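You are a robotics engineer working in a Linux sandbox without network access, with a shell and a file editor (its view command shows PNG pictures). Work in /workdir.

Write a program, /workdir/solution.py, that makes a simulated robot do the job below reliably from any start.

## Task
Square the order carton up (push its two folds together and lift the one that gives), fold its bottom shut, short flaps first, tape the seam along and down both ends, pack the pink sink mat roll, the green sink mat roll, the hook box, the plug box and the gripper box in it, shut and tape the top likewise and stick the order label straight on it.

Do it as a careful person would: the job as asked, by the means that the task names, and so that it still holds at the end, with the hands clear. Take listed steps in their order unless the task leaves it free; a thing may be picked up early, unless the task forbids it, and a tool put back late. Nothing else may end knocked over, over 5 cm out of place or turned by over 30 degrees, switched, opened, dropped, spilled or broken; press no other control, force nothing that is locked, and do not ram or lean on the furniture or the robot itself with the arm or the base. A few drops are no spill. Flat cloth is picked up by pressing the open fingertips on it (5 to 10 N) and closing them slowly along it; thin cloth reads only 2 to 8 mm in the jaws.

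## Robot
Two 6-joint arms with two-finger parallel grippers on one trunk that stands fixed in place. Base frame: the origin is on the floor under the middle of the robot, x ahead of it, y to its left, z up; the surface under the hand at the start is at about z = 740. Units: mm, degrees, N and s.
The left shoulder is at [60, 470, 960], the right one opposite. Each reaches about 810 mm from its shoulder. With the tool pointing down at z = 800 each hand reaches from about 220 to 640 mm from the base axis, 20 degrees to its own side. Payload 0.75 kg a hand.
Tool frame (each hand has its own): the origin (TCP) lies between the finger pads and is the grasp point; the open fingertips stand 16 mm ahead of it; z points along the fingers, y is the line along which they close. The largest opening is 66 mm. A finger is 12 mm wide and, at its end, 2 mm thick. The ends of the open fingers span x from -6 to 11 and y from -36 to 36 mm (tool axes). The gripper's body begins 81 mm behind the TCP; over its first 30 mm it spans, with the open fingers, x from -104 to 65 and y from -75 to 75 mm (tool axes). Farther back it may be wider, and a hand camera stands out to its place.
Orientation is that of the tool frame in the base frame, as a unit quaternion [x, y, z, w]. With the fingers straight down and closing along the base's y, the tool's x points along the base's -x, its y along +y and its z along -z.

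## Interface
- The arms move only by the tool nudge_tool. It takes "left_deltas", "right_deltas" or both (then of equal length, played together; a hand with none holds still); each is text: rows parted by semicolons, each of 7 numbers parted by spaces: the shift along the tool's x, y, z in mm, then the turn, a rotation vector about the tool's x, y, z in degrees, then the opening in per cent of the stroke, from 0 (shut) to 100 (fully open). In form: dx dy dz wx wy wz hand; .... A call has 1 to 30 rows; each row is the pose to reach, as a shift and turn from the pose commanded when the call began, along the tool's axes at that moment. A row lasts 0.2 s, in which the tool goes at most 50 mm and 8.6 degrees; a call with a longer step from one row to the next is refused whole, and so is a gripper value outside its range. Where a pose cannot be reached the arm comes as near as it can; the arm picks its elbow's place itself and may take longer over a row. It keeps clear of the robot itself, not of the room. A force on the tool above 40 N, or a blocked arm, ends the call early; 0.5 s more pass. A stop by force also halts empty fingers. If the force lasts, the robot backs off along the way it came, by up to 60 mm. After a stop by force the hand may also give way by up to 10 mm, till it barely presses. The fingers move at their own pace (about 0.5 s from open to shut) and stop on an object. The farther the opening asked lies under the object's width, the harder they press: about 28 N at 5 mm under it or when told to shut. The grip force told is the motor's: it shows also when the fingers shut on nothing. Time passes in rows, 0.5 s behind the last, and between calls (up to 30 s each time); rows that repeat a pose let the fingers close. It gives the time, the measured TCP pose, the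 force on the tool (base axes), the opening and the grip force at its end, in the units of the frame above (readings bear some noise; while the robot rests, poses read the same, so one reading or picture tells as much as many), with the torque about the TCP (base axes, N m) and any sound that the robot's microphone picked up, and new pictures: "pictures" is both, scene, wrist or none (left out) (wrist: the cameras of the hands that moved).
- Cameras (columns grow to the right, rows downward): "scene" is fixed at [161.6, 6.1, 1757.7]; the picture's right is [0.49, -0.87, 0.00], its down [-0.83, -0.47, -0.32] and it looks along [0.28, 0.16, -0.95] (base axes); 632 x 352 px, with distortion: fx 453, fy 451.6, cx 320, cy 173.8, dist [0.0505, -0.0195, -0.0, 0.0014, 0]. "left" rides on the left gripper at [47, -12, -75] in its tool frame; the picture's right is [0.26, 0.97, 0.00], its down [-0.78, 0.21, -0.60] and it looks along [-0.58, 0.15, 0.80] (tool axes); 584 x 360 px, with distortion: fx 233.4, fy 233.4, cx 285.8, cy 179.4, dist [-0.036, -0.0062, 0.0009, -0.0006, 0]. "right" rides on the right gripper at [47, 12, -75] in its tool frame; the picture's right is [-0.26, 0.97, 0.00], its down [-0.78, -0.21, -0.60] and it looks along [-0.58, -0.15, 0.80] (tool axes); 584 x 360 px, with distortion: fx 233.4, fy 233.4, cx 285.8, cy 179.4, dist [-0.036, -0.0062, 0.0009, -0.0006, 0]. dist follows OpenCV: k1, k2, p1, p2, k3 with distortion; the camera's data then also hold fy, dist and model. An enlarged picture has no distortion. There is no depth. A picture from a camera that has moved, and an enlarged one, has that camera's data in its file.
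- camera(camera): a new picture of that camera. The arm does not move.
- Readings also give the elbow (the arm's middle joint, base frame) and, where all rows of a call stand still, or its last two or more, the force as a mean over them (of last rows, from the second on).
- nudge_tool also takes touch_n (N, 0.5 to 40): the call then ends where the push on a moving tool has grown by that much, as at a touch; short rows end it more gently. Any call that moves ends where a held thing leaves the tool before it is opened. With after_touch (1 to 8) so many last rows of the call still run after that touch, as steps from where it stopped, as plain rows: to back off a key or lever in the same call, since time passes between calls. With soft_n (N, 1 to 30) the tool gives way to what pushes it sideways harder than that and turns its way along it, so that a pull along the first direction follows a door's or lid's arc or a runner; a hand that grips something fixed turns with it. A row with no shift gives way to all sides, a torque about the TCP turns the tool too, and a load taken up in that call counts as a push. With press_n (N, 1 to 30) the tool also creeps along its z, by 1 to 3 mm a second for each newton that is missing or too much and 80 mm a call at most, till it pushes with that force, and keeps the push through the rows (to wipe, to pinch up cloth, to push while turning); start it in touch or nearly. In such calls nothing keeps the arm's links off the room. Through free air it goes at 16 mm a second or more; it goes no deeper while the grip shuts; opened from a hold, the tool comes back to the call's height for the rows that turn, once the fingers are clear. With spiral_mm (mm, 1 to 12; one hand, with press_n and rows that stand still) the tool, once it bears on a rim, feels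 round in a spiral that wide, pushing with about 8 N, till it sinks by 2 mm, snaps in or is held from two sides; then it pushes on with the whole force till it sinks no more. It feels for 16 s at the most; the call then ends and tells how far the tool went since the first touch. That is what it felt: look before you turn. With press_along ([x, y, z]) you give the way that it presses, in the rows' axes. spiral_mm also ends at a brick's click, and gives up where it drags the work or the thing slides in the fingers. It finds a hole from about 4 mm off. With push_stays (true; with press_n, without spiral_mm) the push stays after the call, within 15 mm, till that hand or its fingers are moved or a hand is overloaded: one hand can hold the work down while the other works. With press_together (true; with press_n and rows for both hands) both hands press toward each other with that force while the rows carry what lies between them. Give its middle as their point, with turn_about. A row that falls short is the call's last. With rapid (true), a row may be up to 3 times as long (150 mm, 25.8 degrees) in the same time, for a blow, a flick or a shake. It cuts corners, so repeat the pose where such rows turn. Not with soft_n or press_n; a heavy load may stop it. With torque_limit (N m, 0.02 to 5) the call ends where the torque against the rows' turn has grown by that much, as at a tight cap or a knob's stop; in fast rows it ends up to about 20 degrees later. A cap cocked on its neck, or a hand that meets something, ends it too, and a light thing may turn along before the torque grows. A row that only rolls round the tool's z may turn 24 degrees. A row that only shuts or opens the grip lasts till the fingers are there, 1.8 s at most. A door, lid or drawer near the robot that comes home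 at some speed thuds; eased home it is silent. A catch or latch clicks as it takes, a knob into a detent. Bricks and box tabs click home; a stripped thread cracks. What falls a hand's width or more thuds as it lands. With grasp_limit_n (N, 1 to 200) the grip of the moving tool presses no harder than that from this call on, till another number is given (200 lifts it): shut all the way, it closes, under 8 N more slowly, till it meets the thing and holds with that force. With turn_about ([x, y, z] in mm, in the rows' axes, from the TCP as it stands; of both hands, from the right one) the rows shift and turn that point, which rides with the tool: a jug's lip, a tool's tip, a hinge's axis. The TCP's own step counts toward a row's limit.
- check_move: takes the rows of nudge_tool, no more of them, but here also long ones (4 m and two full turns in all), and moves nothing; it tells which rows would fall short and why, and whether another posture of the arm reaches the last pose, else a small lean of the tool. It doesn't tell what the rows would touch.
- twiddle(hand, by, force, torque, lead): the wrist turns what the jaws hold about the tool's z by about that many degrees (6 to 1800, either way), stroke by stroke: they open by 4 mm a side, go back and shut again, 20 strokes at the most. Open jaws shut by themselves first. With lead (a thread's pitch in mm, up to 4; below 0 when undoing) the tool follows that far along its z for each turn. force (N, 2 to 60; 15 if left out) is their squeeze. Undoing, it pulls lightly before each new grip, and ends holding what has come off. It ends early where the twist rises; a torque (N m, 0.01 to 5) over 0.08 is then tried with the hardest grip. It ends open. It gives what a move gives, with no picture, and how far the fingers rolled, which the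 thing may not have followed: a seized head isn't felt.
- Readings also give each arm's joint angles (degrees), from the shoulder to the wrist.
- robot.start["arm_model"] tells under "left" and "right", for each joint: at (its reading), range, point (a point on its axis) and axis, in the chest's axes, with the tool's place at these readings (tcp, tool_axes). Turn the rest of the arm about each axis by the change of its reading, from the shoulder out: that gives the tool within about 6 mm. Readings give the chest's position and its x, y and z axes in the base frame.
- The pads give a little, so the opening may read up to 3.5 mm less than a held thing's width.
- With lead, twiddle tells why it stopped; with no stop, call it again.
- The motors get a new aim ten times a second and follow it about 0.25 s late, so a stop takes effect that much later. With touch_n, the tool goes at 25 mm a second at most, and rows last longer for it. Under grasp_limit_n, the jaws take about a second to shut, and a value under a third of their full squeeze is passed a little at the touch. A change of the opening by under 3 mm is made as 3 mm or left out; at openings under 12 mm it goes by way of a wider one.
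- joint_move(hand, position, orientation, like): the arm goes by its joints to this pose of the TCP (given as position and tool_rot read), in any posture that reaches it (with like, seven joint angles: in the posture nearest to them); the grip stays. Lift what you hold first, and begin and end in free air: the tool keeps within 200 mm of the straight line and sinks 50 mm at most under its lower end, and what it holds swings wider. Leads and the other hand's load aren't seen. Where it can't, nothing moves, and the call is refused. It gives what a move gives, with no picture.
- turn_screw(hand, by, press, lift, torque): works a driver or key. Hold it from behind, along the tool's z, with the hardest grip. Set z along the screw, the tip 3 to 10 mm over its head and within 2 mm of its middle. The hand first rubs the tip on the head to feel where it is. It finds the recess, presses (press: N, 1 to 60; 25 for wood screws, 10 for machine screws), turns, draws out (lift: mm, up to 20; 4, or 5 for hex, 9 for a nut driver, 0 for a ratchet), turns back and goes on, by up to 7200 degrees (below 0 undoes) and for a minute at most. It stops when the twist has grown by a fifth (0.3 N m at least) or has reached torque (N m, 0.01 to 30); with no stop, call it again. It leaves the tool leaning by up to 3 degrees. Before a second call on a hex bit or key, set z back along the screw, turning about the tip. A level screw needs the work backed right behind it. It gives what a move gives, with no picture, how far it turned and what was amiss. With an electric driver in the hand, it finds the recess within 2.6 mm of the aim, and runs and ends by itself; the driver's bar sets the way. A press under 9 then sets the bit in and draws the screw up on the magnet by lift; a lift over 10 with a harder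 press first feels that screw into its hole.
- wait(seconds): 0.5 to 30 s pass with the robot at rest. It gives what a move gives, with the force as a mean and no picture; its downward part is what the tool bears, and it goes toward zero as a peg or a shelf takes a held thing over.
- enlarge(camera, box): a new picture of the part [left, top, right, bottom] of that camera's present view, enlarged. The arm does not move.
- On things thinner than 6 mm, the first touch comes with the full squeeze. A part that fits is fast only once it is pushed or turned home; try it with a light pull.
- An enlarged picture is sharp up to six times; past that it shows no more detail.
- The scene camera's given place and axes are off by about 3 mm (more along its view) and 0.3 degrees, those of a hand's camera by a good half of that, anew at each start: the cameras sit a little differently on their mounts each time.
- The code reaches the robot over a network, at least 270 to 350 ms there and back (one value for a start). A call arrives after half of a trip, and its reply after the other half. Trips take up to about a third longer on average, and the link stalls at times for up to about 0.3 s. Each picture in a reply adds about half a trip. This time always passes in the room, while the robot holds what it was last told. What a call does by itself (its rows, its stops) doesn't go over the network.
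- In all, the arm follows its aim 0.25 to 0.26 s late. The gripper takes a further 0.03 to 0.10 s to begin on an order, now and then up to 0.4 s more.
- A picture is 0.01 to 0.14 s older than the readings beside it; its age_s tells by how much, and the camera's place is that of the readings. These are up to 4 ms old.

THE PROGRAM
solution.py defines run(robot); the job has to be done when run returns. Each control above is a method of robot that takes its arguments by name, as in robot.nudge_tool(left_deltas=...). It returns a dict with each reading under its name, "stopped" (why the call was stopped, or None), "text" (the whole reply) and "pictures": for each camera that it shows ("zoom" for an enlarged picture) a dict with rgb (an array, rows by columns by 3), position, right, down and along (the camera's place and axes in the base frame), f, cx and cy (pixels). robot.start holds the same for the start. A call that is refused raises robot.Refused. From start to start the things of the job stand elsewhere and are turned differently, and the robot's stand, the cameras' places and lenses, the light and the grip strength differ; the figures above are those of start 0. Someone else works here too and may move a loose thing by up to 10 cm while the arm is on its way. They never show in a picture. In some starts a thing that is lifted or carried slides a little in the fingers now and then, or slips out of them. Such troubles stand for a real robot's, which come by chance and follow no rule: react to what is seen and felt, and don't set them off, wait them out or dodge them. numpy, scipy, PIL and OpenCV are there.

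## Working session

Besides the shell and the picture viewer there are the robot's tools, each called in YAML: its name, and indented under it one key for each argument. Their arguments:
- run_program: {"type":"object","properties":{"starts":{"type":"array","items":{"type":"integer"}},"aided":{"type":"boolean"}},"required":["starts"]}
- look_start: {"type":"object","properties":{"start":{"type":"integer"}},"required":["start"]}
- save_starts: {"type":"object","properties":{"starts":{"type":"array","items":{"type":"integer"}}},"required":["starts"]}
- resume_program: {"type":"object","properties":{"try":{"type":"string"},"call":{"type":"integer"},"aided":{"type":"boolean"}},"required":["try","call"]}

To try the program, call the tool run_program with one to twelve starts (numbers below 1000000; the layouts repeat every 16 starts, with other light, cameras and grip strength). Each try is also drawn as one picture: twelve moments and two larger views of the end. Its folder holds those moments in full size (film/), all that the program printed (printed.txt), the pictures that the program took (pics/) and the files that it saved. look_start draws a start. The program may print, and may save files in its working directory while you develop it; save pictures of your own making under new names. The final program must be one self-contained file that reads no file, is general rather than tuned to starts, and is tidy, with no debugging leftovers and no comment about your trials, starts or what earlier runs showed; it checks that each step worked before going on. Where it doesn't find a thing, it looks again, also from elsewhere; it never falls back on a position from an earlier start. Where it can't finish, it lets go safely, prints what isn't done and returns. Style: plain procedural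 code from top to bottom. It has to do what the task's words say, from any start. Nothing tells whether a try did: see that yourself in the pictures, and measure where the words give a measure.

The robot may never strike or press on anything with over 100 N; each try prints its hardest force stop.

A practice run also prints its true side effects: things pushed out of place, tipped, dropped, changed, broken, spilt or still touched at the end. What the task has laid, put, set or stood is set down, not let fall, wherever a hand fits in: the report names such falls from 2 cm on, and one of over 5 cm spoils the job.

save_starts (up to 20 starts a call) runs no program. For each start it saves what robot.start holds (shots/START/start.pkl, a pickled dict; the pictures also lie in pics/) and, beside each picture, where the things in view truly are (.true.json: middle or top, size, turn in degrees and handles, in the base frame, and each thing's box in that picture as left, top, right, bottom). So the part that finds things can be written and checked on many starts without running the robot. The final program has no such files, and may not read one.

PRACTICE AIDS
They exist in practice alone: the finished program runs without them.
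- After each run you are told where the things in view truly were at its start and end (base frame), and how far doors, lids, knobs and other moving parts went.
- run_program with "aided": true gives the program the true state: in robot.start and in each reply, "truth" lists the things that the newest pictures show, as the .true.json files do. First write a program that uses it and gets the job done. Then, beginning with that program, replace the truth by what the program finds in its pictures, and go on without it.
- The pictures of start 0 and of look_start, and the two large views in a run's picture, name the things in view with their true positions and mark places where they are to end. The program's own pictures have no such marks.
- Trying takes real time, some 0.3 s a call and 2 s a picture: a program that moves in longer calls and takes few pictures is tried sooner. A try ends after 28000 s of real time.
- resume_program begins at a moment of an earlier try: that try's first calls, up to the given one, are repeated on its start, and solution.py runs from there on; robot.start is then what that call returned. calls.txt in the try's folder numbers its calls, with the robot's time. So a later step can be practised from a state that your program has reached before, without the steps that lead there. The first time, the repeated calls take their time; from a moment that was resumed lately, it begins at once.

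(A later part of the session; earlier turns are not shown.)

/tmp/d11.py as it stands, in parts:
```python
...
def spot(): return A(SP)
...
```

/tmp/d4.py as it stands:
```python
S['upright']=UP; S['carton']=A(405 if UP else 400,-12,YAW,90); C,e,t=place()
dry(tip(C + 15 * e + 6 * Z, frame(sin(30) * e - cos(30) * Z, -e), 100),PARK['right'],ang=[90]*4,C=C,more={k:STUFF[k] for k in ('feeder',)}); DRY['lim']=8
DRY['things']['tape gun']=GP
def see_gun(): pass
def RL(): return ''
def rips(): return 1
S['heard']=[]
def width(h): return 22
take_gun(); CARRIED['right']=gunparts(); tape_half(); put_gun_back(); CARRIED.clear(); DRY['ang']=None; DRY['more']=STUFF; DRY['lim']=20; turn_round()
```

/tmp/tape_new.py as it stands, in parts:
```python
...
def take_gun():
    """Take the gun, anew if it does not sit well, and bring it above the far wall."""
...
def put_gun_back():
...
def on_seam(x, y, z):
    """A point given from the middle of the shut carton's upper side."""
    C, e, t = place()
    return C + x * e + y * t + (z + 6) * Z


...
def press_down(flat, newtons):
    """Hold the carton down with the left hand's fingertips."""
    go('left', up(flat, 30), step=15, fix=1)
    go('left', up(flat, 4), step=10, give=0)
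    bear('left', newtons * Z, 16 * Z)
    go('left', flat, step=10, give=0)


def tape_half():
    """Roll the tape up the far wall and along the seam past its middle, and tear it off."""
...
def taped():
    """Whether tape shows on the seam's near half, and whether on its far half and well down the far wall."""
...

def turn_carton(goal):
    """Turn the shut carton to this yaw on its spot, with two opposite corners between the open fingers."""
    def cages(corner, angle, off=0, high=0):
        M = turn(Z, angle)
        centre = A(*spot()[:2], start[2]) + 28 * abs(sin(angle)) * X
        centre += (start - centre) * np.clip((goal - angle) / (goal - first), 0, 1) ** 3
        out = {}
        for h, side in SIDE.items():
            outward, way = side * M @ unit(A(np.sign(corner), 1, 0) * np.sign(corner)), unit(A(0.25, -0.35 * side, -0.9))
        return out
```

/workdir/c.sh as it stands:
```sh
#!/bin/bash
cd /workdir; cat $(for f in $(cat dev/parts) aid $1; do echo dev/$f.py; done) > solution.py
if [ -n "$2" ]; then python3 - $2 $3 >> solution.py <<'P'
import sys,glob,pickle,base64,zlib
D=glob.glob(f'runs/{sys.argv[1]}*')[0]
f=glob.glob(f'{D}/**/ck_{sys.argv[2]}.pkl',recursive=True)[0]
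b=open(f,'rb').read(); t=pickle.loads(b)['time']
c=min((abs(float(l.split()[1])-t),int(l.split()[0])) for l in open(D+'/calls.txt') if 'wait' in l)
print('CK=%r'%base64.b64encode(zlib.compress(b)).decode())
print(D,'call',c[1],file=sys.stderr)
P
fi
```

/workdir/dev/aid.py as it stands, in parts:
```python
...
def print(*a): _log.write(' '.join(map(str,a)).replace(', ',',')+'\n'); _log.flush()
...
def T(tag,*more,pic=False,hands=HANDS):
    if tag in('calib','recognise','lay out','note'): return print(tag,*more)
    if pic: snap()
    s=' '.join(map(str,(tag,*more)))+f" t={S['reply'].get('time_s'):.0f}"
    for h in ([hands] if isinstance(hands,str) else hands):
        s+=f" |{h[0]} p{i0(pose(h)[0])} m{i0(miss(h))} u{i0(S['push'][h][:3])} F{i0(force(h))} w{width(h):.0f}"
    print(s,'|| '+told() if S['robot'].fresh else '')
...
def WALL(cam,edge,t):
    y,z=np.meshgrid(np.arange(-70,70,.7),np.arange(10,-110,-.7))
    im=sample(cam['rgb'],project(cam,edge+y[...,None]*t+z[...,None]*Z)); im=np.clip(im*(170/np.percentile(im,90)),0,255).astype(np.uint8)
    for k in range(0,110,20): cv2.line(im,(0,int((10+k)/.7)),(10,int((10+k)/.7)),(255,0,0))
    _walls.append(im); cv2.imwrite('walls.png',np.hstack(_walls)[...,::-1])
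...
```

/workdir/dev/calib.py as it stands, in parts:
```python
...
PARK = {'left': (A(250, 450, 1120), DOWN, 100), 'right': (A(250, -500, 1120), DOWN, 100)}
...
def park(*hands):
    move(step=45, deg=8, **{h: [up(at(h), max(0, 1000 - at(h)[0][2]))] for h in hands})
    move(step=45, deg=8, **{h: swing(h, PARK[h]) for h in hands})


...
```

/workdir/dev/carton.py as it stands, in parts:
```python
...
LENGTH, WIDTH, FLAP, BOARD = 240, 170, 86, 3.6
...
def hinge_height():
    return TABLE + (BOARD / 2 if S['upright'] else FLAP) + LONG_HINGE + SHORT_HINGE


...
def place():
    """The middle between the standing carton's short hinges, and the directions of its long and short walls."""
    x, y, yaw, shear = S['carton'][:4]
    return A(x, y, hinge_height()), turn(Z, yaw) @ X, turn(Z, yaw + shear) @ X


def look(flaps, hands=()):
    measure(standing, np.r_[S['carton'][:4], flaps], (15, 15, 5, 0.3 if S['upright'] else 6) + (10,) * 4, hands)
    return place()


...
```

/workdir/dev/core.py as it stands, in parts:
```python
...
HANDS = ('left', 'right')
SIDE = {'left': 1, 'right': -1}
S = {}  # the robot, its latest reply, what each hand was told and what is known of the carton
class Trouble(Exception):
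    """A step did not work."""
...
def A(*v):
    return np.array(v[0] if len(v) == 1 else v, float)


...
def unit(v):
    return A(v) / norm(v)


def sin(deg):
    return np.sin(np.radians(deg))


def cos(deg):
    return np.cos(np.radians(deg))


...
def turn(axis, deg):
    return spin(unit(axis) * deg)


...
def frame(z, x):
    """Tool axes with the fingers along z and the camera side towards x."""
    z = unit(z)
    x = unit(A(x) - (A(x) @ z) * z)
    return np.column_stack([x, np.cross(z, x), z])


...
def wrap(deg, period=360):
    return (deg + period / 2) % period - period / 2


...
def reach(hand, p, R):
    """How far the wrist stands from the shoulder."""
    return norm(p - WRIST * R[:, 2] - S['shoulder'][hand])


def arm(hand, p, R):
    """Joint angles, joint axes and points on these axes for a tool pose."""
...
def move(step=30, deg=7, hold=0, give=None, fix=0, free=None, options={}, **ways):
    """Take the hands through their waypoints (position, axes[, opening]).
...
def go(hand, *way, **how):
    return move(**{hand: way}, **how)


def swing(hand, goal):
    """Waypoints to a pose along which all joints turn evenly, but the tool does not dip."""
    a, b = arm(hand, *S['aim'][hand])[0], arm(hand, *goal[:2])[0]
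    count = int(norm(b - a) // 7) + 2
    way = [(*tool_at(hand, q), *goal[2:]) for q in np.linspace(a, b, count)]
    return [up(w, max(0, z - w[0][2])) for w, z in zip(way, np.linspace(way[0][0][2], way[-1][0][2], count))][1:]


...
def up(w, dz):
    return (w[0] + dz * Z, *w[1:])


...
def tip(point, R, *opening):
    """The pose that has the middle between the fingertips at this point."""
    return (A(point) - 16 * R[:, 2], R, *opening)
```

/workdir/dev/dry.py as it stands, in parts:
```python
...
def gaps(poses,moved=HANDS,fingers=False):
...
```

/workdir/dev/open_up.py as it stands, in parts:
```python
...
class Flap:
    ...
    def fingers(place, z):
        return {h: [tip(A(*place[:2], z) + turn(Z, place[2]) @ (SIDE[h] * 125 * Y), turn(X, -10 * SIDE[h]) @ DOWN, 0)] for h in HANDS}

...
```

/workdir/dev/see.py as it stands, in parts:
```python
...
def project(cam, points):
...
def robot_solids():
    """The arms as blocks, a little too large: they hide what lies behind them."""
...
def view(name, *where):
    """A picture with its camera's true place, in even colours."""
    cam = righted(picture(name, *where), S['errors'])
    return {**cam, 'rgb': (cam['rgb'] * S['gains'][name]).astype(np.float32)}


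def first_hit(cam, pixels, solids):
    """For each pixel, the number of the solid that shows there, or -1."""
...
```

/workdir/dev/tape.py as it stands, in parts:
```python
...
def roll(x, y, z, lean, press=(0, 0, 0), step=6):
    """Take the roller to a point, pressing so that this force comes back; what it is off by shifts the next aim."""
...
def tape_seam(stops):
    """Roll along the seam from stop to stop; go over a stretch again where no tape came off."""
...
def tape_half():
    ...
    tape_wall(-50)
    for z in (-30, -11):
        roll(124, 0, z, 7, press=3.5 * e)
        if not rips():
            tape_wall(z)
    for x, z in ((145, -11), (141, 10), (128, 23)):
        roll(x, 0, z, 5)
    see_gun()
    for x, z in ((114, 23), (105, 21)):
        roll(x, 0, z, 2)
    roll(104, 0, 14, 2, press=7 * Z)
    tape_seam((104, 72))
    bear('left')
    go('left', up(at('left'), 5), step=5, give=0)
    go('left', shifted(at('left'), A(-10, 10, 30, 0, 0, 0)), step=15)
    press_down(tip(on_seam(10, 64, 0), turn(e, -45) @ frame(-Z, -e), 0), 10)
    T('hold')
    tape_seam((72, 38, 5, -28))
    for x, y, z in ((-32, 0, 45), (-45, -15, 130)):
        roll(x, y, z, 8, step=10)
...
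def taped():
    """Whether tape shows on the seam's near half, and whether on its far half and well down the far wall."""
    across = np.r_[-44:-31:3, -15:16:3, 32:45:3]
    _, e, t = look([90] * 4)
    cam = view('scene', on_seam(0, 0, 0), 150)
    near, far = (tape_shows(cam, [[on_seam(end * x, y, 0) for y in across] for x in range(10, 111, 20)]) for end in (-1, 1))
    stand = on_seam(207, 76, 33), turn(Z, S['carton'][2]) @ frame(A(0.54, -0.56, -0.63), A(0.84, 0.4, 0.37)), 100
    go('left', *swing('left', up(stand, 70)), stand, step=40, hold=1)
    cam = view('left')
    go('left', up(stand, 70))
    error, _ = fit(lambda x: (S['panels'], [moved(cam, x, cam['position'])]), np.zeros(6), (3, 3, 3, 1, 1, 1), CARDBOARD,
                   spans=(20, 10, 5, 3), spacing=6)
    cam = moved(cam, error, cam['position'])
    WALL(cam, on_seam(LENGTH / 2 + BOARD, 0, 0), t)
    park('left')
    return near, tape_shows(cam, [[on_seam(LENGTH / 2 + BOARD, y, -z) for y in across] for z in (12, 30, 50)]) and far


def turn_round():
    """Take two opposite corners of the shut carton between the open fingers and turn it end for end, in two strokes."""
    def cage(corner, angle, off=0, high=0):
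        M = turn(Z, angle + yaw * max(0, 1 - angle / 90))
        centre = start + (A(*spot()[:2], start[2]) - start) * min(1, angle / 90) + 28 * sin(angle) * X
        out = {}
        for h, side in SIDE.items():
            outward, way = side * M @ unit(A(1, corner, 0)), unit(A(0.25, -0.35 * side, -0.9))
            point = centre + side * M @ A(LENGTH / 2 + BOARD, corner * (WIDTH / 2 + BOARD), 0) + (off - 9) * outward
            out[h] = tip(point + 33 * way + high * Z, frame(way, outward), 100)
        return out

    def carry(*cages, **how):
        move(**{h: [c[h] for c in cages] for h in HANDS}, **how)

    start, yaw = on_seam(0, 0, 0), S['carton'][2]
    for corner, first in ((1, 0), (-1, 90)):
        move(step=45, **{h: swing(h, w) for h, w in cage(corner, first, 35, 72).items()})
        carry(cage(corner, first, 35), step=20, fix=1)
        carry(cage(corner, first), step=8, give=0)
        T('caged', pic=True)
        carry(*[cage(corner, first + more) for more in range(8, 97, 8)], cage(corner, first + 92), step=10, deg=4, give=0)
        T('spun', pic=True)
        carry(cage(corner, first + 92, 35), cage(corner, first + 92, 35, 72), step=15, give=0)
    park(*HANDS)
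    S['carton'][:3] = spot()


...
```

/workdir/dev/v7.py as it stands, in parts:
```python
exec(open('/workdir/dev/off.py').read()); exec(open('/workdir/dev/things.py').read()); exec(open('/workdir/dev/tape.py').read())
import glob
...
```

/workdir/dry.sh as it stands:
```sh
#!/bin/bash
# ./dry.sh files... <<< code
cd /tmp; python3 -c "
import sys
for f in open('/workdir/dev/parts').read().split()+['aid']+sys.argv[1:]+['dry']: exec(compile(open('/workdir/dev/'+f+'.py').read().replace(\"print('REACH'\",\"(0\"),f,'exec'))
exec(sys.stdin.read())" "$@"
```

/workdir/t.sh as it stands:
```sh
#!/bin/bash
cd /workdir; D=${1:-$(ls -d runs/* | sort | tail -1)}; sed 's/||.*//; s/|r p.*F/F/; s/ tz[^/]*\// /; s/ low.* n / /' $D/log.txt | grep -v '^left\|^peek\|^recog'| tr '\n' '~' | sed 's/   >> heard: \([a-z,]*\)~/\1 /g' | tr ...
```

```bash
cd /workdir; python3 - <<'P'
s=open('/tmp/tape_new.py').read()
s=s[:s.index("def turn_carton")]+'''def turn_carton(goal):
    """Turn the shut carton to this yaw on its spot, stroke by stroke, with two opposite corners between the open fingers."""
    def home(yaw):
        return A(*spot()[:2], hinge_height() + 6) + 28 * abs(sin(yaw)) * X

    def stroke(corner):
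        """How far the left hand can take this corner round."""
        bearing = wrap(yaw + np.degrees(np.arctan2(corner[1] * WIDTH, corner[0] * LENGTH)))
        return round(np.clip(goal - yaw, 28 - bearing, 152 - bearing)) * (28 <= bearing <= 160), bearing

    def cage(more, off=0, high=0):
        M, centre, out = turn(Z, yaw + more), home(yaw + more) + (start - home(yaw)) * (1 - more / by), {}
        for h, side in SIDE.items():
            outward, way = side * M @ unit(corner), unit(A(0.25, -0.35 * side, -0.9))
            point = centre + side * M @ (corner * A(LENGTH / 2 + BOARD, WIDTH / 2 + BOARD, 0)) + (off - 9) * outward
            out[h] = tip(point + 33 * way + high * Z, frame(way, outward), 100)
        return out

    def carry(*cages, **how):
        move(**{h: [c[h] for c in cages] for h in HANDS}, **how)

    start, yaw = on_seam(0, 0, 0), S['carton'][2]
    while abs(goal - yaw) > 3:
        corner = max(A([1, 1, 0], [-1, 1, 0], [-1, -1, 0], [1, -1, 0]), key=lambda c: (abs(stroke(c)[0]), stroke(c)[1]))
        by = stroke(corner)[0]
        move(step=45, **{h: swing(h, w) for h, w in cage(0, 35, 72).items()})
        carry(cage(0, 35), step=20, fix=1)
        carry(cage(0), step=8, give=0)
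        T('caged', pic=True)
        carry(*map(cage, np.linspace(0, by + 3 * np.sign(by), abs(by) // 8 + 2)[1:]), cage(by), step=10, deg=4, give=0)
        T('spun', pic=True)
        carry(cage(by, 35), cage(by, 35, 72), step=15, give=0)
        start, yaw = home(yaw + by), yaw + by
    park(*HANDS)
    S['carton'][:3] = *start[:2], wrap(yaw, 180)
    return look([90] * 4)


def tape():
    """Tape the seam and both ends in two overlapping strips; the left hand is holding the flaps down."""
    for _ in range(5):
        take_gun()
        tape_half()
        put_gun_back()
        near, far = taped()
        if near and far:
            turn_carton(0)
            return
        _, e, _ = turn_carton(165 if far else -15)
        flat = tip(on_seam(15, 0, 0), frame(sin(30) * e - cos(30) * Z, -e), 100)
        go('left', *swing('left', up(flat, 60)), step=45)
        press_down(flat, 15)
    raise Trouble('the tape does not cover the seam and both ends')
'''
open('dev/tape.py','w').write(s)
P
for c in "-5,165" "-15,165" "-15,0" "-4,-15" "5,165"; do echo "== $c"; ./dry.sh <<P
a,b=$c
S['upright']=False; S['carton']=A(400,-12,a,90); C,e,t=place()
dry(PARK['left'],PARK['right'],ang=None,C=C,more=STUFF); DRY['lim']=20
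turn_carton(b); print(S['carton'][:3])
P
done | grep -v park | cut -d' ' -f2- | tr '\n' ';' | sed 's/;-/\n-/g; s/;5/\n5/'; echo;  sed -i 's/turn_round()/turn_carton(165)/' /tmp/d4.py;  (echo "UP=True; YAW=-5; GP=A(498,-388,3)"; cat /tmp/d4.py) | ./dry.sh | awk '!s[$0]++' | sed -n '11,60p' | cut -c1-60 | paste - - 
```

```text
-5,165;l:587[8,102,105] r:407[6,100,29];l:581[9,68,108] r:382[8,43,32];l:565[9,58,107] r:388[8,34,31];l:553[10,55,102] r:574[12,60,129];l:426[8,48,55] r:603[10,82,129]!! SH67;l:471[11,53,81] r:603[10,81,122]!! SH64;l:463[13,50,84] r:407[12,45,45];l:455[12,41,83] r:413[12,37,44];l:450[10,40,75] r:509[12,48,94];l:393[1,46,5] r:524[13,59,97]
-10.         -15.        ]
-15,165;l:407[1,101,6] r:519[11,102,94];l:383[2,42,4] r:512[13,56,97];l:392[2,34,3] r:498[12,47,96];l:415[7,36,37] r:560[10,57,110];l:412[9,47,37] r:582[10,70,112];l:554[9,64,97] r:577[9,69,104] l.d405-r.d405=-3;l:548[11,61,100] r:371[3,42,9];l:531[10,52,99] r:379[3,33,9];l:525[10,50,93] r:574[12,60,129];l:426[8,48,55] r:603[10,82,129]!! SH67;l:471[11,53,81] r:603[10,81,122]!! SH64;l:463[13,50,84] r:407[12,45,45];l:455[12,41,83] r:413[12,37,44];l:450[10,40,75] r:509[12,48,94];l:393[1,46,5] r:524[13,59,97]
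-10.         -15.        ]
-15,0;l:407[1,101,6] r:519[11,102,94];l:383[2,42,4] r:512[13,56,97];l:392[2,34,3] r:498[12,47,96];l:404[6,35,27] r:542[10,53,105];l:400[8,47,26] r:561[11,65,107]
-10.   0.]
-4,-15;l:407[4,99,16] r:550[10,102,102];l:389[6,43,18] r:544[12,60,105];l:398[6,35,17] r:527[11,51,104];l:397[4,35,12] r:520[11,50,98];l:393[1,46,5] r:524[13,59,97]
-10.         -15.        ]
5,165;l:560[9,102,98] r:406[3,99,12];l:554[10,62,101] r:370[4,42,13];l:537[10,53,100] r:378[4,33,13];l:531[10,51,94] r:574[12,60,129];l:426[8,48,55] r:603[10,82,129]!! SH67;l:471[11,53,81] r:603[10,81,122]!! SH64;l:463[13,50,84] r:407[12,45,45];l:455[12,41,83] r:413[12,37,44];l:450[10,40,75] r:509[12,48,94];l:393[1,46,5] r:524[13,59,97]
-10.         -15.        ];
lift_gun:97 r:443[99,110,53]	take_gun:114 r:541[111,91,50]
tape_wall:172 r:549[112,65,50]	roll:150 r:546[120,65,49]
roll:150 r:535[120,63,43]	roll:150 r:537[119,64,45]
roll:150 r:537[117,69,47] r.plate-leftF=-1 r.plate-farW=1 r.	roll:150 r:536[120,67,46] r.plate-farW=-1 r.plate-leftF=1 r.
roll:150 r:545[119,63,49]	roll:150 r:546[115,64,50]
roll:150 r:545[115,65,50]	roll:150 r:546[113,70,53] r.plate-leftF=-1 r.plate-farW=1 r.
roll:150 r:546[115,68,52] r.plate-farW=-2 r.plate-leftF=1 r.	roll:150 r:554[114,65,55]
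roll:150 r:555[112,66,55]	roll:150 r:555[111,66,56]
roll:150 r:547[111,69,55] r.plate-leftF=-2 r.plate-farF=2 r.	roll:150 r:555[112,68,55] r.plate-leftF=2 r.plate-farF=2 r.p
roll:150 r:557[111,65,60]	roll:150 r:555[112,63,59]
roll:150 r:542[113,63,60]	roll:150 r:538[114,63,59]
roll:150 r:533[115,63,57]	roll:150 r:526[118,64,55]
tape_half:226 l:542[30,58,70]	tape_half:227 l:539[30,59,70]
press_down:208 l:520[56,53,65]	press_down:209 l:463[59,46,10]
press_down:211 l:461[60,45,11]	roll:150 r:501[121,64,50]
roll:150 r:475[125,64,45]	roll:150 r:450[128,64,41]
roll:150 r:429[128,63,37]	roll:150 r:431[127,60,47]
tape_half:234 l:470[58,50,8]	park:15 l:494[49,58,12]
park:16 l:488[42,104,11]	put_gun_back:120 r:443[119,93,53]
put_gun_back:122 r:438[97,110,47]	put_gun_back:123 r:423[59,109,35]
roll_gun:78 r:426[58,106,37]	roll_gun:78 r:427[56,103,36]
roll_gun:78 r:426[48,94,29]	roll_gun:78 r:423[38,84,24] r.plate-table=6
roll_gun:78 r:415[28,73,18] r.plate-table=4	roll_gun:78 r:403[17,62,12] r.plate-table=2
roll_gun:78 r:391[5,51,4] r.plate-table=-0 r.f-table=1 r.rol	put_gun_back:126 r:388[1,48,4] r.plate-table=-0 r.f-table=1 
put_gun_back:127 r:402[1,66,4]	park:15 r:455[1,89,5]
```

```bash
cd /workdir; python3 - <<'P'
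s=open('dev/tape.py').read()
s=s.replace("152 - bearing))","145 - bearing))")
s=s.replace('''    start, yaw = on_seam(0, 0, 0), S['carton'][2]
    while abs(goal - yaw) > 3:
''','''    for _ in range(6):
        start, yaw = on_seam(0, 0, 0), S['carton'][2]
        if abs(goal - yaw) < 4:
            S['carton'][2] = wrap(yaw, 180)
            return place()
''')
s=s.replace('''        start, yaw = home(yaw + by), yaw + by
    park(*HANDS)
    S['carton'][:3] = *start[:2], wrap(yaw, 180)
    return look([90] * 4)
''','''        park(*HANDS)
        S['carton'][:3] = *home(yaw + by)[:2], yaw + by
        look([90] * 4)
    raise Trouble('the carton does not turn')
''')
open('dev/tape.py','w').write(s)
P
for c in "-5,165" "-15,165" "3,-15"; do echo "== $c"; ./dry.sh <<P
a,b=$c
S['upright']=False; S['carton']=A(400,-12,a,90); C,e,t=place()
dry(PARK['left'],PARK['right'],ang=None,C=C,more=STUFF); DRY['lim']=20
turn_carton(b); print(S['carton'][:3])
P
done | grep '!!\|SH\|=\|^\['; ./c.sh e44 083_start10 c0
```

```text
== -5,165
carry:284 l:416[6,47,44] r:592[11,74,125]!!
park:15 l:423[4,50,42] r:597[9,78,121]!!
park:16 l:422[4,104,39] r:594[9,104,117]!!
[405.24693326 -10.         -15.        ]
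== -15,165
carry:284 l:416[6,47,44] r:592[11,74,125]!!
park:15 l:423[4,50,42] r:597[9,78,121]!!
park:16 l:422[4,104,39] r:594[9,104,117]!!
[405.24693326 -10.         -15.        ]
== 3,-15
[405.24693326 -10.         -15.        ]runs/083_start10 call 181
```

resume_program:
  try: "083_start10"
  call: 181
  aided: true

```text
start 10: the program ran to its end; ended at 829 s after 276 calls; force stops 0; side effects: none; picture: runs/085_start10/film.png
truly, at the start (base frame, mm): order carton middle [437.0, 93.0, 742.0], turned -95.0 degrees; sink mat roll middle [448.0, 290.0, 760.0], turned -10.0 degrees; order carton inside top [393.0, 97.0, 828.0], turned -95.0 degrees; sink mat roll middle [461.0, 385.0, 760.0], turned 14.0 degrees; hook box middle [349.0, -243.0, 757.0], turned -4.0 degrees; plug box middle [450.0, -241.0, 757.0], turned -7.0 degrees; gripper box middle [528.0, -228.0, 755.0], turned 0.0 degrees; order label middle [642.0, 360.0, 815.0], turned -96.0 degrees; order carton left bottom flap middle [350.0, 135.0, 749.0], turned to 0.0 degrees (shut 90.0, open 0.0); order carton left wall middle [440.0, 128.0, 749.0], turned to 2.0 degrees (shut 90.0, open 0.0); order carton back bottom flap middle [330.0, -69.0, 752.0], turned to 0.0 degrees (shut 90.0, open 0.0); order carton front bottom flap middle [344.0, 100.0, 742.0], turned to 0.0 degrees (shut 90.0, open 0.0); order carton back wall middle [424.0, -76.0, 752.0], turned to 178.0 degrees (shut 90.0, open 0.0); order carton left top flap middle [530.0, 121.0, 749.0], turned to 0.0 degrees (shut 90.0, open 0.0); stock tape roll middle [430.0, 530.0, 764.0], turned -90.0 degrees; order carton front top flap middle [531.0, 86.0, 742.0], turned to 0.0 degrees (shut 90.0, open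 0.0)
truly, at the end (base frame, mm): order carton middle [400.0, -93.0, 876.0], turned 0.0 degrees; sink mat roll middle [450.0, 301.0, 760.0], turned -10.0 degrees; order carton inside top [400.0, -7.0, 921.0], turned 0.0 degrees; sink mat roll middle [461.0, 385.0, 760.0], turned 14.0 degrees; hook box middle [349.0, -243.0, 757.0], turned -4.0 degrees; plug box middle [450.0, -241.0, 757.0], turned -7.0 degrees; gripper box middle [532.0, -228.0, 755.0], turned 0.0 degrees; order label middle [642.0, 360.0, 815.0], turned -96.0 degrees; door lever middle [139.0, 672.0, 1021.0], turned to -0.0 degrees (shut 0.0, open 40.0); stock tape roll middle [430.0, 530.0, 764.0], turned -90.0 degrees; red tape gun middle [487.0, -393.0, 769.0], turned -17.0 degrees
truly, parts that move: order carton left bottom flap turns from 90 (shut) to 0 (open) degrees: 0 at the start, 0 to 90 on the way, 90 at the end; order carton left wall turns from 90 (shut) to 0 (open) degrees: 2 at the start, 2 to 89.7 on the way, 89.7 at the end; order carton back bottom flap turns from 90 (shut) to 0 (open) degrees: 0 at the start, 0 to 90.3 on the way, 90.3 at the end; order carton front bottom flap turns from 90 (shut) to 0 (open) degrees: 0 at the start, 0 to 90.3 on the way, 90.2 at the end; order carton back wall turns from 90 (shut) to 0 (open) degrees: 178 at the start, 90.3 to 178 on the way, 90.3 at the end; order carton left top flap turns from 90 (shut) to 0 (open) degrees: 0 at the start, 0 to 0 on the way, -0 at the end; order carton front top flap turns from 90 (shut) to 0 (open) degrees: 0 at the start, 0 to 1.8 on the way, 0.8 at the end; order carton right bottom flap turns from 90 (shut) to 0 (open) degrees: 90 at the start, 90 to 90 on the way, 90 at the end
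```

```bash
cd /workdir; ./t.sh | grep -v '^roll 14[1357]\|hover\|^gun' | sed 's/ handle.*//; s/ t=.*//' | head -90
```

```text
note seat [-5.8,0.0,2.2,4.6,1.2] [[53,122],[0,0],[5,7]]
note seat [-4.3,0.1,3.1,4.2,1.1] [[93,142],[71,118],[5,9]]
note seat [-3.2,-0.6,2.4,4.6,1.9] [[83,101],[62,70],[5,9]]
roll 121 -50 3 [-9,-1,-4] [0,1,13] -0.77 q4=106 true [134,3,-57] [5.8,0.0]
note seat [-2.0,-0.9,3.7,5.2,1.6] [[104,135],[64,95],[5,9]]
note seat [-2.6,-1.1,2.1,5.9,1.3] [[89,108],[69,85],[5,9]]
rip roll 115 -50 3 [-6,4,3] [0,-4,10] -0.69 q4=104 true [133,8,-52] [5.6,-0.0]
note seat [-2.1,-0.5,3.6,6.5,0.5] [[103,133],[47,76],[5,9]]
note seat [-6.1,-1.1,3.6,6.8,-0.0] [[78,97],[75,87],[5,9]]
rip roll 121 -30 3 [-3,-2,0] [0,2,10] -0.91 q4=102 true [134,5,-34] [5.7,-1.9]
note seat [-7.0,-0.8,3.2,7.8,0.8] [[107,140],[67,93],[5,9]]
note seat [-10.7,-0.3,2.2,8.4,-0.2] [[76,113],[115,133],[5,10]]
rip roll 121 -11 3 [-5,-1,-2] [0,1,10] -0.90 q4=98 true [133,6,-14] [5.8,-1.3]
note seat [-11.7,0.4,2.9,9.4,-0.3] [[86,131],[95,155],[5,9]]
roll 128 23 0 [-2,1,1] [-2,1,10] 0.10 q4=95 true [122,7,23] [-1.9,-1.6]
note seat [-12.2,-0.7,4.0,9.4,-0.8] [[70,99],[77,123],[5,9]]
roll 114 23 0 [0,3,3] [-3,-2,7] 0.04 q4=94 true [109,7,26] [-0.7,-1.7]
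roll 105 21 0 [-2,-2,-4] [0,1,11] 0.13 q4=96 true [97,1,18] [0.4,-1.4]
roll 104 14 7 [5,-3,2] [-5,4,2] 0.18 q4=96 true [104,0,16] [0.1,-0.9]
rip roll 72 14 6 [2,1,-1] [-6,3,-1] 0.09 q4=101 true [67,4,13] [-0.1,-2.1]
hold
rip roll 38 14 6 [0,1,-2] [-7,2,-2] 0.14 q4=105 true [33,5,13] [-0.1,-2.2]
rip roll 5 14 6 [0,1,-1] [-7,1,-1] 0.09 q4=108 true [-1,2,13] [-0.1,-1.5]
rip roll -28 14 6 [-1,0,-1] [-6,0,-1] 0.16 q4=112 true [-34,2,13] [-0.1,-2.2]
roll -32 45 0 [-5,-2,-13] [-1,3,12] 0.20 q4=108 true [-42,1,32] [0.6,-1.1]
snap roll -45 130 0 [-2,1,1] [1,2,11] 0.14 q4=92 true [-53,-13,130] [0.1,-0.6]
note seat [-14.6,-0.1,5.2,7.6,-0.1] [[51,134],[0,0],[9,9]]
  look standing [403,-17,-4,90,90,90,90,90] -> [402.2,-18.8,-3.9,89.5] [90,90,90,90] [[109,133]] 
  tape [12,10,-2,0,-1,-1] [-4,0,-4,-1,-2,1]
  tape [12,14,15,15,16,16] [-9,-11,-15,-18,-19,-22]
MISS left [ -4.   3. -15.   0.   0.  -0.] [ 2. -1.  2.] time_s: 553.4
  tape [14,12,11] [-6,0,-1]
caged
spun
REACH right 597
REACH right 594
MISS right [ 2.  2. 15.  1. -0. -0.] [ 3. -0.  3.] time_s: 595.2
  look standing [424,-10,110,89,90,90,90,90] -> [440.9,-6.2,109.6,89.5] [90,90,90,90] [[101,117]] 
caged
spun
  look standing [405,-10,165,89,90,90,90,90] -> [418.1,-8.1,165.1,89.4] [90,90,90,90] [[108,138]] 
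note seat [-5.6,1.4,1.6,4.6,0.9] [[46,119],[0,0],[5,7]]
note seat [-3.5,3.2,0.9,5.1,1.9] [[71,125],[59,93],[4,6]]
note seat [-6.9,1.2,-0.1,5.5,0.2] [[55,75],[60,66],[5,9]]
rip roll 121 -50 4 [-8,3,4] [-1,-3,10] -0.79 q4=112 true [134,5,-43] [5.1,1.2]
note seat [-7.8,-0.2,0.9,6.2,-0.0] [[55,90],[64,73],[5,9]]
note seat [-7.4,0.1,0.6,6.5,-0.7] [[61,86],[63,78],[6,10]]
rip roll 121 -30 4 [-8,1,2] [0,0,6] -0.73 q4=109 true [134,3,-27] [5.0,1.1]
note seat [-10.3,0.6,0.9,7.0,-0.2] [[67,101],[71,83],[5,9]]
note seat [-15.1,-1.9,0.4,7.1,1.6] [[59,96],[62,95],[5,9]]
rip roll 121 -11 4 [-8,3,-3] [0,-1,10] -0.63 q4=104 true [135,4,-8] [5.1,1.5]
note seat [-18.9,-2.3,0.7,8.0,5.4] [[42,106],[59,103],[1,7]]
roll 128 23 0 [2,1,6] [-5,2,6] 0.09 q4=97 true [147,5,36] [-0.3,0.1]
note seat [-19.8,-3.1,0.9,8.0,5.8] [[54,118],[65,120],[1,7]]
roll 114 23 0 [-4,-1,-3] [-1,2,9] 0.08 q4=99 true [128,3,27] [0.2,0.1]
roll 105 21 0 [0,0,0] [-1,1,9] 0.10 q4=99 true [126,2,27] [-0.1,0.5]
roll 104 14 7 [3,-5,-12] [-2,7,-8] 0.14 q4=100 true [127,-1,9] [0.2,1.0]
rip roll 72 14 6 [26,-6,-15] [-16,12,-8] -0.71 q4=107 true [124,-4,6] [-2.2,-0.0]
roll 72 28 0 [-19,8,-18] [1,0,10] 0.09 q4=107 true [71,11,16] [0.4,0.0]
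roll 104 26 0 [2,-1,8] [-1,1,2] 0.07 q4=98 true [125,2,40] [-0.1,-0.2]
note seat [-18.6,-2.7,0.5,8.4,2.6] [[60,91],[61,111],[5,9]]
roll 104 22 0 [1,1,-8] [-2,0,10] 0.14 q4=101 true [113,4,21] [0.0,0.5]
roll 104 14 6 [-1,-4,-8] [0,4,-8] 0.20 q4=101 true [110,0,12] [-0.1,1.3]
rip roll 72 14 6 [7,2,-9] [-8,4,-8] 0.08 q4=108 true [85,5,13] [-0.4,-0.3]
hold
rip roll 38 14 6 [0,0,-9] [-8,4,-8] 0.20 q4=113 true [46,3,12] [-0.4,-0.5]
rip roll 5 14 6 [-3,1,-9] [-5,2,-8] 0.14 q4=118 true [8,3,13] [-0.6,-0.2]
rip roll -28 14 6 [2,-1,-9] [-7,3,-8] 0.13 q4=122 true [-20,2,13] [-0.7,-0.4]
roll -32 45 0 [-6,1,-17] [-1,1,9] 0.23 q4=119 true [-33,3,37] [0.4,0.4]
snap roll -45 130 0 [-1,-4,0] [1,4,8] 0.12 q4=91 true [-40,-18,138] [-0.3,0.8]
note seat [-22.9,-0.1,2.0,6.3,-0.4] [[74,134],[0,0],[5,9]]
  look standing [418,-8,-15,89,90,90,90,90] -> [418.5,-7.0,-14.9,89.4] [90,90,90,90] [[111,138]] 
  tape [13,12,10,9,8,7] [-9,-3,1,5,12,13]
  tape [14,14,15,15,15,17] [-11,-14,-17,-18,-20,-22]
REACH left 596
REACH left 598
REACH left 601
REACH left 602
REACH left 604
REACH left 605
REACH left 607
REACH left 611
MISS left [ 11. -11. -33.  -0.  -0.  -0.] [-2.  2.  0.] time_s: 791.7
REACH left 616
REACH left 622
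REACH left 629
MISS left [ 23. -17.  44.  -3.  -4.   0.] [ 8. -5. -2.] time_s: 793.9
REACH left 629
MISS left [ 19. -15.  32.  -2.  -2.  -0.] [ 7. -3. -1.] time_s: 795.3
REACH left 604
```

```bash
cd /workdir; ./t.sh | grep -v '^roll 14[1357]\|hover\|^gun\|REACH' | sed 's/ handle.*//; s/ t=.*//' | tail -7; python3 - <<'P'
s=open('dev/tape.py').read()
s=s.replace('''    stand = on_seam(207, 76, 33), turn(Z, S['carton'][2]) @ frame(A(0.54, -0.56, -0.63), A(0.84, 0.4, 0.37)), 100
    go('left', *swing('left', up(stand, 70)), stand, step=40, hold=1)
    cam = view('left')
    go('left', up(stand, 70))
''','''    stand = on_seam(207, -76, 33), turn(Z, S['carton'][2]) @ frame(A(0.54, 0.56, -0.63), A(0.84, -0.4, 0.37)), 100
    go('right', *swing('right', up(stand, 70)), stand, step=40, hold=1)
    cam = view('right')
    go('right', up(stand, 70))
''').replace("""    WALL(cam, on_seam(LENGTH / 2 + BOARD, 0, 0), t)
    park('left')""","""    WALL(cam, on_seam(LENGTH / 2 + BOARD, 0, 0), t)
    park('right')""")
s=s.replace("+ 28 * abs(sin(yaw)) * X","+ (28 * abs(sin(yaw)) - 10) * X")
s=s.replace("S['carton'][:3] = *home(yaw + by)[:2], yaw + by","S['carton'][:3] = *(home(yaw + by) + 10 * X)[:2], yaw + by")
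s=s.replace("(105, 21)","(102, 21)").replace("roll(104, 0, 14","roll(101, 0, 14").replace("tape_seam((104, 72))","tape_seam((101, 72))")
open('dev/tape.py','w').write(s)
P
./dry.sh <<'P'
for UP in (False,True):
  for x,yaw in ((402,-4),(412,-15),(405,0)):
    S['upright']=UP; S['carton']=A(x,-12,yaw,90); C,e,t=place()
    dry(PARK['left'],PARK['right'],ang=None,C=C,more=STUFF); DRY['lim']=30
    stand = on_seam(207, -76, 33), turn(Z, S['carton'][2]) @ frame(A(0.54, 0.56, -0.63), A(0.84, -0.4, 0.37)), 100
    go('right', *swing('right', up(stand, 70)), stand, step=40, hold=1)
P
./c.sh e44 083_start0 c1
```

```text
MISS left [ 11. -11. -33.  -0.  -0.  -0.] [-2.  2.  0.] time_s: 791.7
MISS left [ 23. -17.  44.  -3.  -4.   0.] [ 8. -5. -2.] time_s: 793.9
MISS left [ 19. -15.  32.  -2.  -2.  -0.] [ 7. -3. -1.] time_s: 795.3
  tape [11,11,10] [3,2,3]
caged
spun
  look standing [398,-10,0,89,90,90,90,90] -> [402.9,-8.7,-0.2,89.6] [90,90,90,90] [[102,129]] 
<module>:6 r:540[20,102,144]
<module>:6 r:511[3,102,116]
<module>:6 r:556[25,102,150]
<module>:6 r:515[38,102,162]
<module>:6 r:485[9,100,114]
<module>:6 r:532[40,102,166]!!runs/083_start0 call 594
```

View /workdir/runs/085_start10/walls.png

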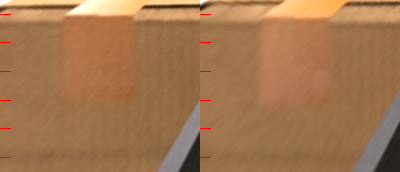

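```bash
cd /workdir; ./dry.sh <<'P'
def test(pos,z,x):
  out=[]
  for UP in (False,True):
   for cx,yaw in ((402,-4),(412,-15),(405,0)):
    S['upright']=UP; S['carton']=A(cx,-12,yaw,90); C,e,t=place()
    stand = on_seam(*pos), turn(Z, S['carton'][2]) @ frame(z,x), 100
    dry(PARK['left'],stand,ang=None,C=C,more=STUFF); S['reply']['right_gripper_width']=66
    p0,R=stand[:2]; s=-1
    cam=dict(position=p0+R@A(47,-12*s,-75),right=R@unit([0.26*s,0.97,0]),down=R@unit([-.78,.21*s,-.6]),along=R@unit([-.58,.15*s,.8]),f=233.4,cx=285.8,cy=179.4)
    P=A([on_seam(123.6,y,-z_) for y in range(-44,45,11) for z_ in (10,30,50)]); px=project(cam,P)
    hit=(first_hit(cam,px,robot_solids())>=0).sum()
    q=arm('right',p0,R)[0]; g=gaps({'right':stand}); 
    out.append(f"{reach('right',p0,R):.0f}/{q[1]:.0f}/{q[3]:.0f}/{q[4]:.0f}/{q[5]:.0f} g{min(g.values()):.0f}")
  print(*out,px.min(0).round(),px.max(0).round(),'hidden',hit,(cam['position']-on_seam(123.6,0,0)).round())
test((207,-76,33),A(0.54,0.56,-0.63),A(0.84,-0.4,0.37))
test((207,-76,33),A(0.54,0.56,-0.63),A(0.7,-0.6,0.2))
test((207,-76,33),A(0.45,0.55,-0.7),A(0.7,-0.6,0.1))
test((200,-70,33),A(0.4,0.45,-0.8),A(0.7,-0.7,0))
P
```

```text
519/45/20/24/-144 g126 489/39/-3/18/-115 g139 535/49/25/28/-150 g118 505/52/38/13/-162 g77 474/47/-9/5/-108 g88 522/55/40/18/-166 g68 [267. 248.] [377. 290.] hidden 0 [  82. -145.   89.]
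519/45/20/24/-127 g130 489/39/-3/18/-98 g142 535/49/25/28/-133 g122 505/52/38/13/-146 g81 474/47/-9/5/-92 g87 522/55/40/18/-150 g73 [313. 241.] [423. 278.] hidden 4 [  77. -153.   78.]
537/47/20/35/-122 g134 505/41/8/27/-104 g145 555/52/23/39/-126 g126 521/53/29/24/-132 g85 488/47/14/15/-110 g95 539/57/31/29/-136 g76 [319. 216.] [423. 257.] hidden 7 [  82. -152.   79.]
560/51/9/48/-103 g137 532/44/1/42/-88 g143 576/56/12/53/-107 g131 542/55/12/36/-106 g88 512/49/1/29/-89 g93 558/59/15/40/-111 g82 [330. 186.] [427. 250.] hidden 10 [  74. -143.   84.]
```

```bash
cd /workdir; cat > /tmp/d12.py <<'P'
def test(pos,z,x):
  out=[]
  for UP in (False,True):
   for cx,yaw in ((402,-4),(412,-15),(405,0)):
    S['upright']=UP; S['carton']=A(cx,-12,yaw,90); C,e,t=place()
    stand = on_seam(*pos), turn(Z, S['carton'][2]) @ frame(z,x), 100
    dry(PARK['left'],stand,ang=None,C=C,more=STUFF); S['reply']['right_gripper_width']=66
    p0,R=stand[:2]; s=-1
    cam=dict(position=p0+R@A(47,-12*s,-75),right=R@unit([0.26*s,0.97,0]),down=R@unit([-.78,.21*s,-.6]),along=R@unit([-.58,.15*s,.8]),f=233.4,cx=285.8,cy=179.4)
    P=A([on_seam(123.6,y,-z_) for y in range(-44,45,11) for z_ in (10,30,50)]); px=project(cam,P)
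    hit=(first_hit(cam,px,robot_solids())>=0).sum()
    q=arm('right',p0,R)[0]; g=gaps({'right':stand}); 
    out.append(f"{reach('right',p0,R):.0f}/{q[1]:.0f}/{q[3]:.0f}/{q[4]:.0f}/{q[5]:.0f}")
  print(*out,px.min(0).round(),px.max(0).round(),'hidden',hit,(cam['position']-on_seam(123.6,0,0)).round())
P
(cat /tmp/d12.py; echo 'test((207,-76,33),A(0.46,0.53,-0.71),A(0.87,-0.4,0.27))') | ./dry.sh; sed -i 's/frame(A(0.54, 0.56, -0.63), A(0.84, -0.4, 0.37))/frame(A(0.46, 0.53, -0.71), A(0.87, -0.4, 0.27))/' dev/tape.py; ./c.sh e44 083_start0 c1
```

```text
538/47/17/35/-136 507/41/4/28/-118 555/52/20/40/-141 522/53/25/24/-145 490/47/7/16/-121 540/57/27/29/-150 [272. 237.] [377. 274.] hidden 0 [  88. -144.   91.]runs/083_start0 call 594
```

resume_program:
  try: "083_start0"
  call: 594
  aided: true

```text
start 0: the program ran to its end; ended at 1464 s after 257 calls; force stops 0; side effects: none; picture: runs/086_start0/film.png
truly, at the start (base frame, mm): sink mat roll middle [434.0, 317.0, 760.0], turned -169.0 degrees; order carton inside top [395.0, 120.0, 828.0], turned -90.0 degrees; sink mat roll middle [459.0, 410.0, 760.0], turned 176.0 degrees; hook box middle [349.0, -274.0, 757.0], turned 10.0 degrees; plug box middle [463.0, -256.0, 757.0], turned -83.0 degrees; gripper box middle [543.0, -245.0, 755.0], turned 88.0 degrees; order label middle [657.0, 324.0, 815.0], turned -77.0 degrees; order carton left bottom flap middle [350.0, 155.0, 749.0], turned to 0.0 degrees (shut 90.0, open 0.0); order carton back bottom flap middle [346.0, -50.0, 752.0], turned to 0.0 degrees (shut 90.0, open 0.0); order carton left wall middle [440.0, 155.0, 749.0], turned to 2.0 degrees (shut 90.0, open 0.0); order carton front bottom flap middle [346.0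, 120.0, 742.0], turned to 0.0 degrees (shut 90.0, open 0.0); order carton back wall middle [440.0, -50.0, 752.0], turned to 178.0 degrees (shut 90.0, open 0.0); order carton left top flap middle [530.0, 155.0, 749.0], turned to 0.0 degrees (shut 90.0, open 0.0); order carton front top flap middle [534.0, 120.0, 742.0], turned to 0.0 degrees (shut 90.0, open 0.0); order carton back top flap middle [534.0, -50.0, 752.0], turned to 0.0 degrees (shut 90.0, open 0.0); stock tape roll middle [430.0, 530.0, 764.0], turned -90.0 degrees
truly, at the end (base frame, mm): order carton middle [417.0, -98.0, 792.0], turned 179.0 degrees; order label middle [657.0, 324.0, 815.0], turned -77.0 degrees; door lever middle [139.0, 672.0, 1021.0], turned to -0.0 degrees (shut 0.0, open 40.0); stock tape roll middle [430.0, 530.0, 764.0], turned -90.0 degrees; red tape gun middle [462.0, -406.0, 769.0], turned 2.0 degrees
truly, parts that move: order carton left bottom flap turns from 90 (shut) to 0 (open) degrees: 0 at the start, 0 to 126.2 on the way, 89.7 at the end; order carton back bottom flap turns from 90 (shut) to 0 (open) degrees: 0 at the start, -108.6 to 90.3 on the way, 90 at the end; order carton left wall turns from 90 (shut) to 0 (open) degrees: 2 at the start, 2 to 135 on the way, 89.1 at the end; order carton front bottom flap turns from 90 (shut) to 0 (open) degrees: 0 at the start, -105 to 90.3 on the way, 90 at the end; order carton back wall turns from 90 (shut) to 0 (open) degrees: 178 at the start, 45 to 178 on the way, 90.9 at the end; order carton left top flap turns from 90 (shut) to 0 (open) degrees: 0 at the start, 0 to 120.1 on the way, 90 at the end; order carton front top flap turns from 90 (shut) to 0 (open) degrees: 0 at the start, -105.1 to 90.3 on the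 way, 90.3 at the end; order carton back top flap turns from 90 (shut) to 0 (open) degrees: 0 at the start, -110.5 to 90.3 on the way, 90.3 at the end
```

```bash
cd /workdir; ./t.sh | grep -v '^roll 1[024]\|hover\|^gun' | sed 's/ handle.*//; s/ t=.*//; s/ \[\[.*//' | tr '\n' '|' | sed 's/|note seat/ /g' | tr '|' '\n' | head -70
```

```text
note seat [-1.9,2.7,-0.3,8.1,1.0]  [-8.3,2.6,-0.0,4.6,1.0]  [-8.9,2.1,-2.2,5.9,1.6]
rip roll 121 -50 4 [-2,-5,-10] [0,2,8] -0.89 q4=110  [-10.3,1.4,-3.5,7.6,0.7]  [-10.9,0.9,-2.6,7.3,0.7]
snap,rip roll 121 -30 4 [-5,0,3] [0,2,8] -0.86 q4=108  [-10.0,0.8,-1.4,8.3,0.7]  [-12.6,1.0,-2.4,8.5,-0.2]
rip roll 121 -11 4 [-5,1,8] [0,2,5] -0.83 q4=105  [-11.9,0.8,-1.4,9.5,0.2]
snap roll 143 12 0 [-2,-2,-11] [3,0,10] 0.08 q4=103  [-12.2,0.2,-1.7,9.5,0.7]
roll 114 23 0 [0,3,9] [2,3,2] 0.06 q4=102
rip roll 101 14 7 [2,-1,-4] [-2,3,-4] 0.23 q4=106
rip roll 72 14 6 [6,2,-4] [-8,2,-4] 0.15 q4=111
hold
rip roll 38 14 6 [-3,0,-5] [-5,2,-5] 0.16 q4=117
rip roll 5 14 6 [1,1,-5] [-6,1,-5] 0.15 q4=121
rip roll -28 14 6 [-1,1,-5] [-5,0,-5] 0.15 q4=126
roll -32 45 0 [-6,-2,-12] [1,1,7] 0.26 q4=123
snap roll -45 130 0 [-3,-2,-1] [5,3,8] 0.10 q4=109  [-14.5,1.7,-1.0,7.3,-0.2]
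  look standing [401,-7,-7,90,90,90,90,90] -> [399.0,-5.8,-6.6,90.4] [90,90,90,90]
  tape [11,10,-1,-1,-1,-1] [-3,5,1,2,0,-1]
  tape [13,14,15,15,16,15] [-8,-12,-15,-16,-20,-22]
MISS right [ -4.  -6. -17.  -0.  -0.   0.] [0. 2. 3.] time_s: 1217.1
  tape [13,10,11] [-5,-2,-7]
caged
spun
REACH right 597
REACH right 594
  look standing [436,-10,109,90,90,90,90,90] -> [445.3,-5.8,104.7,90.4] [90,90,90,90]
caged
spun
  look standing [417,-10,165,90,90,90,90,90] -> [423.6,-9.1,162.7,90.5] [90,90,90,90]  [-4.3,3.1,0.5,4.5,1.2]
MISS right [  3.   0. -15.  -1.   1.   0.] [-8. -4. -3.] time_s: 1325.2  [-4.9,2.5,0.7,4.6,1.2]  [-7.6,2.1,0.7,4.0,0.9]
rip roll 121 -50 3 [0,-2,3] [2,5,8] -0.84 q4=120  [-9.2,1.9,0.4,5.3,-0.7]  [-10.3,1.3,0.6,5.8,-0.9]
rip roll 121 -30 3 [-5,-2,-1] [1,4,9] -0.87 q4=118  [-11.9,0.8,0.8,8.0,-0.7]  [-11.7,0.7,1.0,7.9,-0.8]
rip roll 121 -11 3 [-5,-2,-2] [2,7,12] -0.88 q4=113  [-12.4,0.5,1.7,9.6,-0.4]  [-12.8,0.3,1.5,9.6,-0.5]
roll 114 23 0 [3,1,1] [-2,5,10] -0.02 q4=110
rip roll 72 14 6 [3,-1,-5] [-5,8,-5] 0.17 q4=120
hold
rip roll 38 14 6 [2,2,-5] [-8,7,-5] 0.14 q4=127
rip roll 5 14 6 [-3,1,-5] [-6,4,-5] 0.16 q4=133
rip roll -28 14 6 [0,2,-6] [-6,3,-6] 0.23 q4=138
roll -32 45 0 [-7,-3,-12] [2,4,6] 0.27 q4=137
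snap roll -45 130 0 [1,0,-4] [1,4,10] 0.09 q4=118  [-14.0,1.1,1.4,8.2,-0.4]
  look standing [424,-9,-17,90,90,90,90,90] -> [423.6,-9.2,-17.3,90.6] [90,90,90,90]
  tape [13,12,11,10,9,6] [-8,-5,0,7,9,12]
  tape [14,15,14,16,16,15] [-13,-15,-18,-20,-20,-23]
MISS right [ -4.  -5. -18.   0.   0.   0.] [2. 1. 2.] time_s: 1431.5
  tape [13,12,11] [-2,1,3]
caged
spun
  look standing [410,-10,0,91,90,90,90,90] -> [411.2,-9.3,-1.1,90.6] [90,90,90,90]
```

```bash
cd /workdir
python3 - <<'P'
s=open('dev/tape.py').read()
s=s.replace("+ (28 * abs(sin(yaw)) - 10) * X","+ (0 if S['upright'] else 24 * abs(sin(yaw))) * X - 10 * X")
open('dev/tape.py','w').write(s)
P
./c.sh full; python3 -m py_compile solution.py
```

```text
(no output)
```

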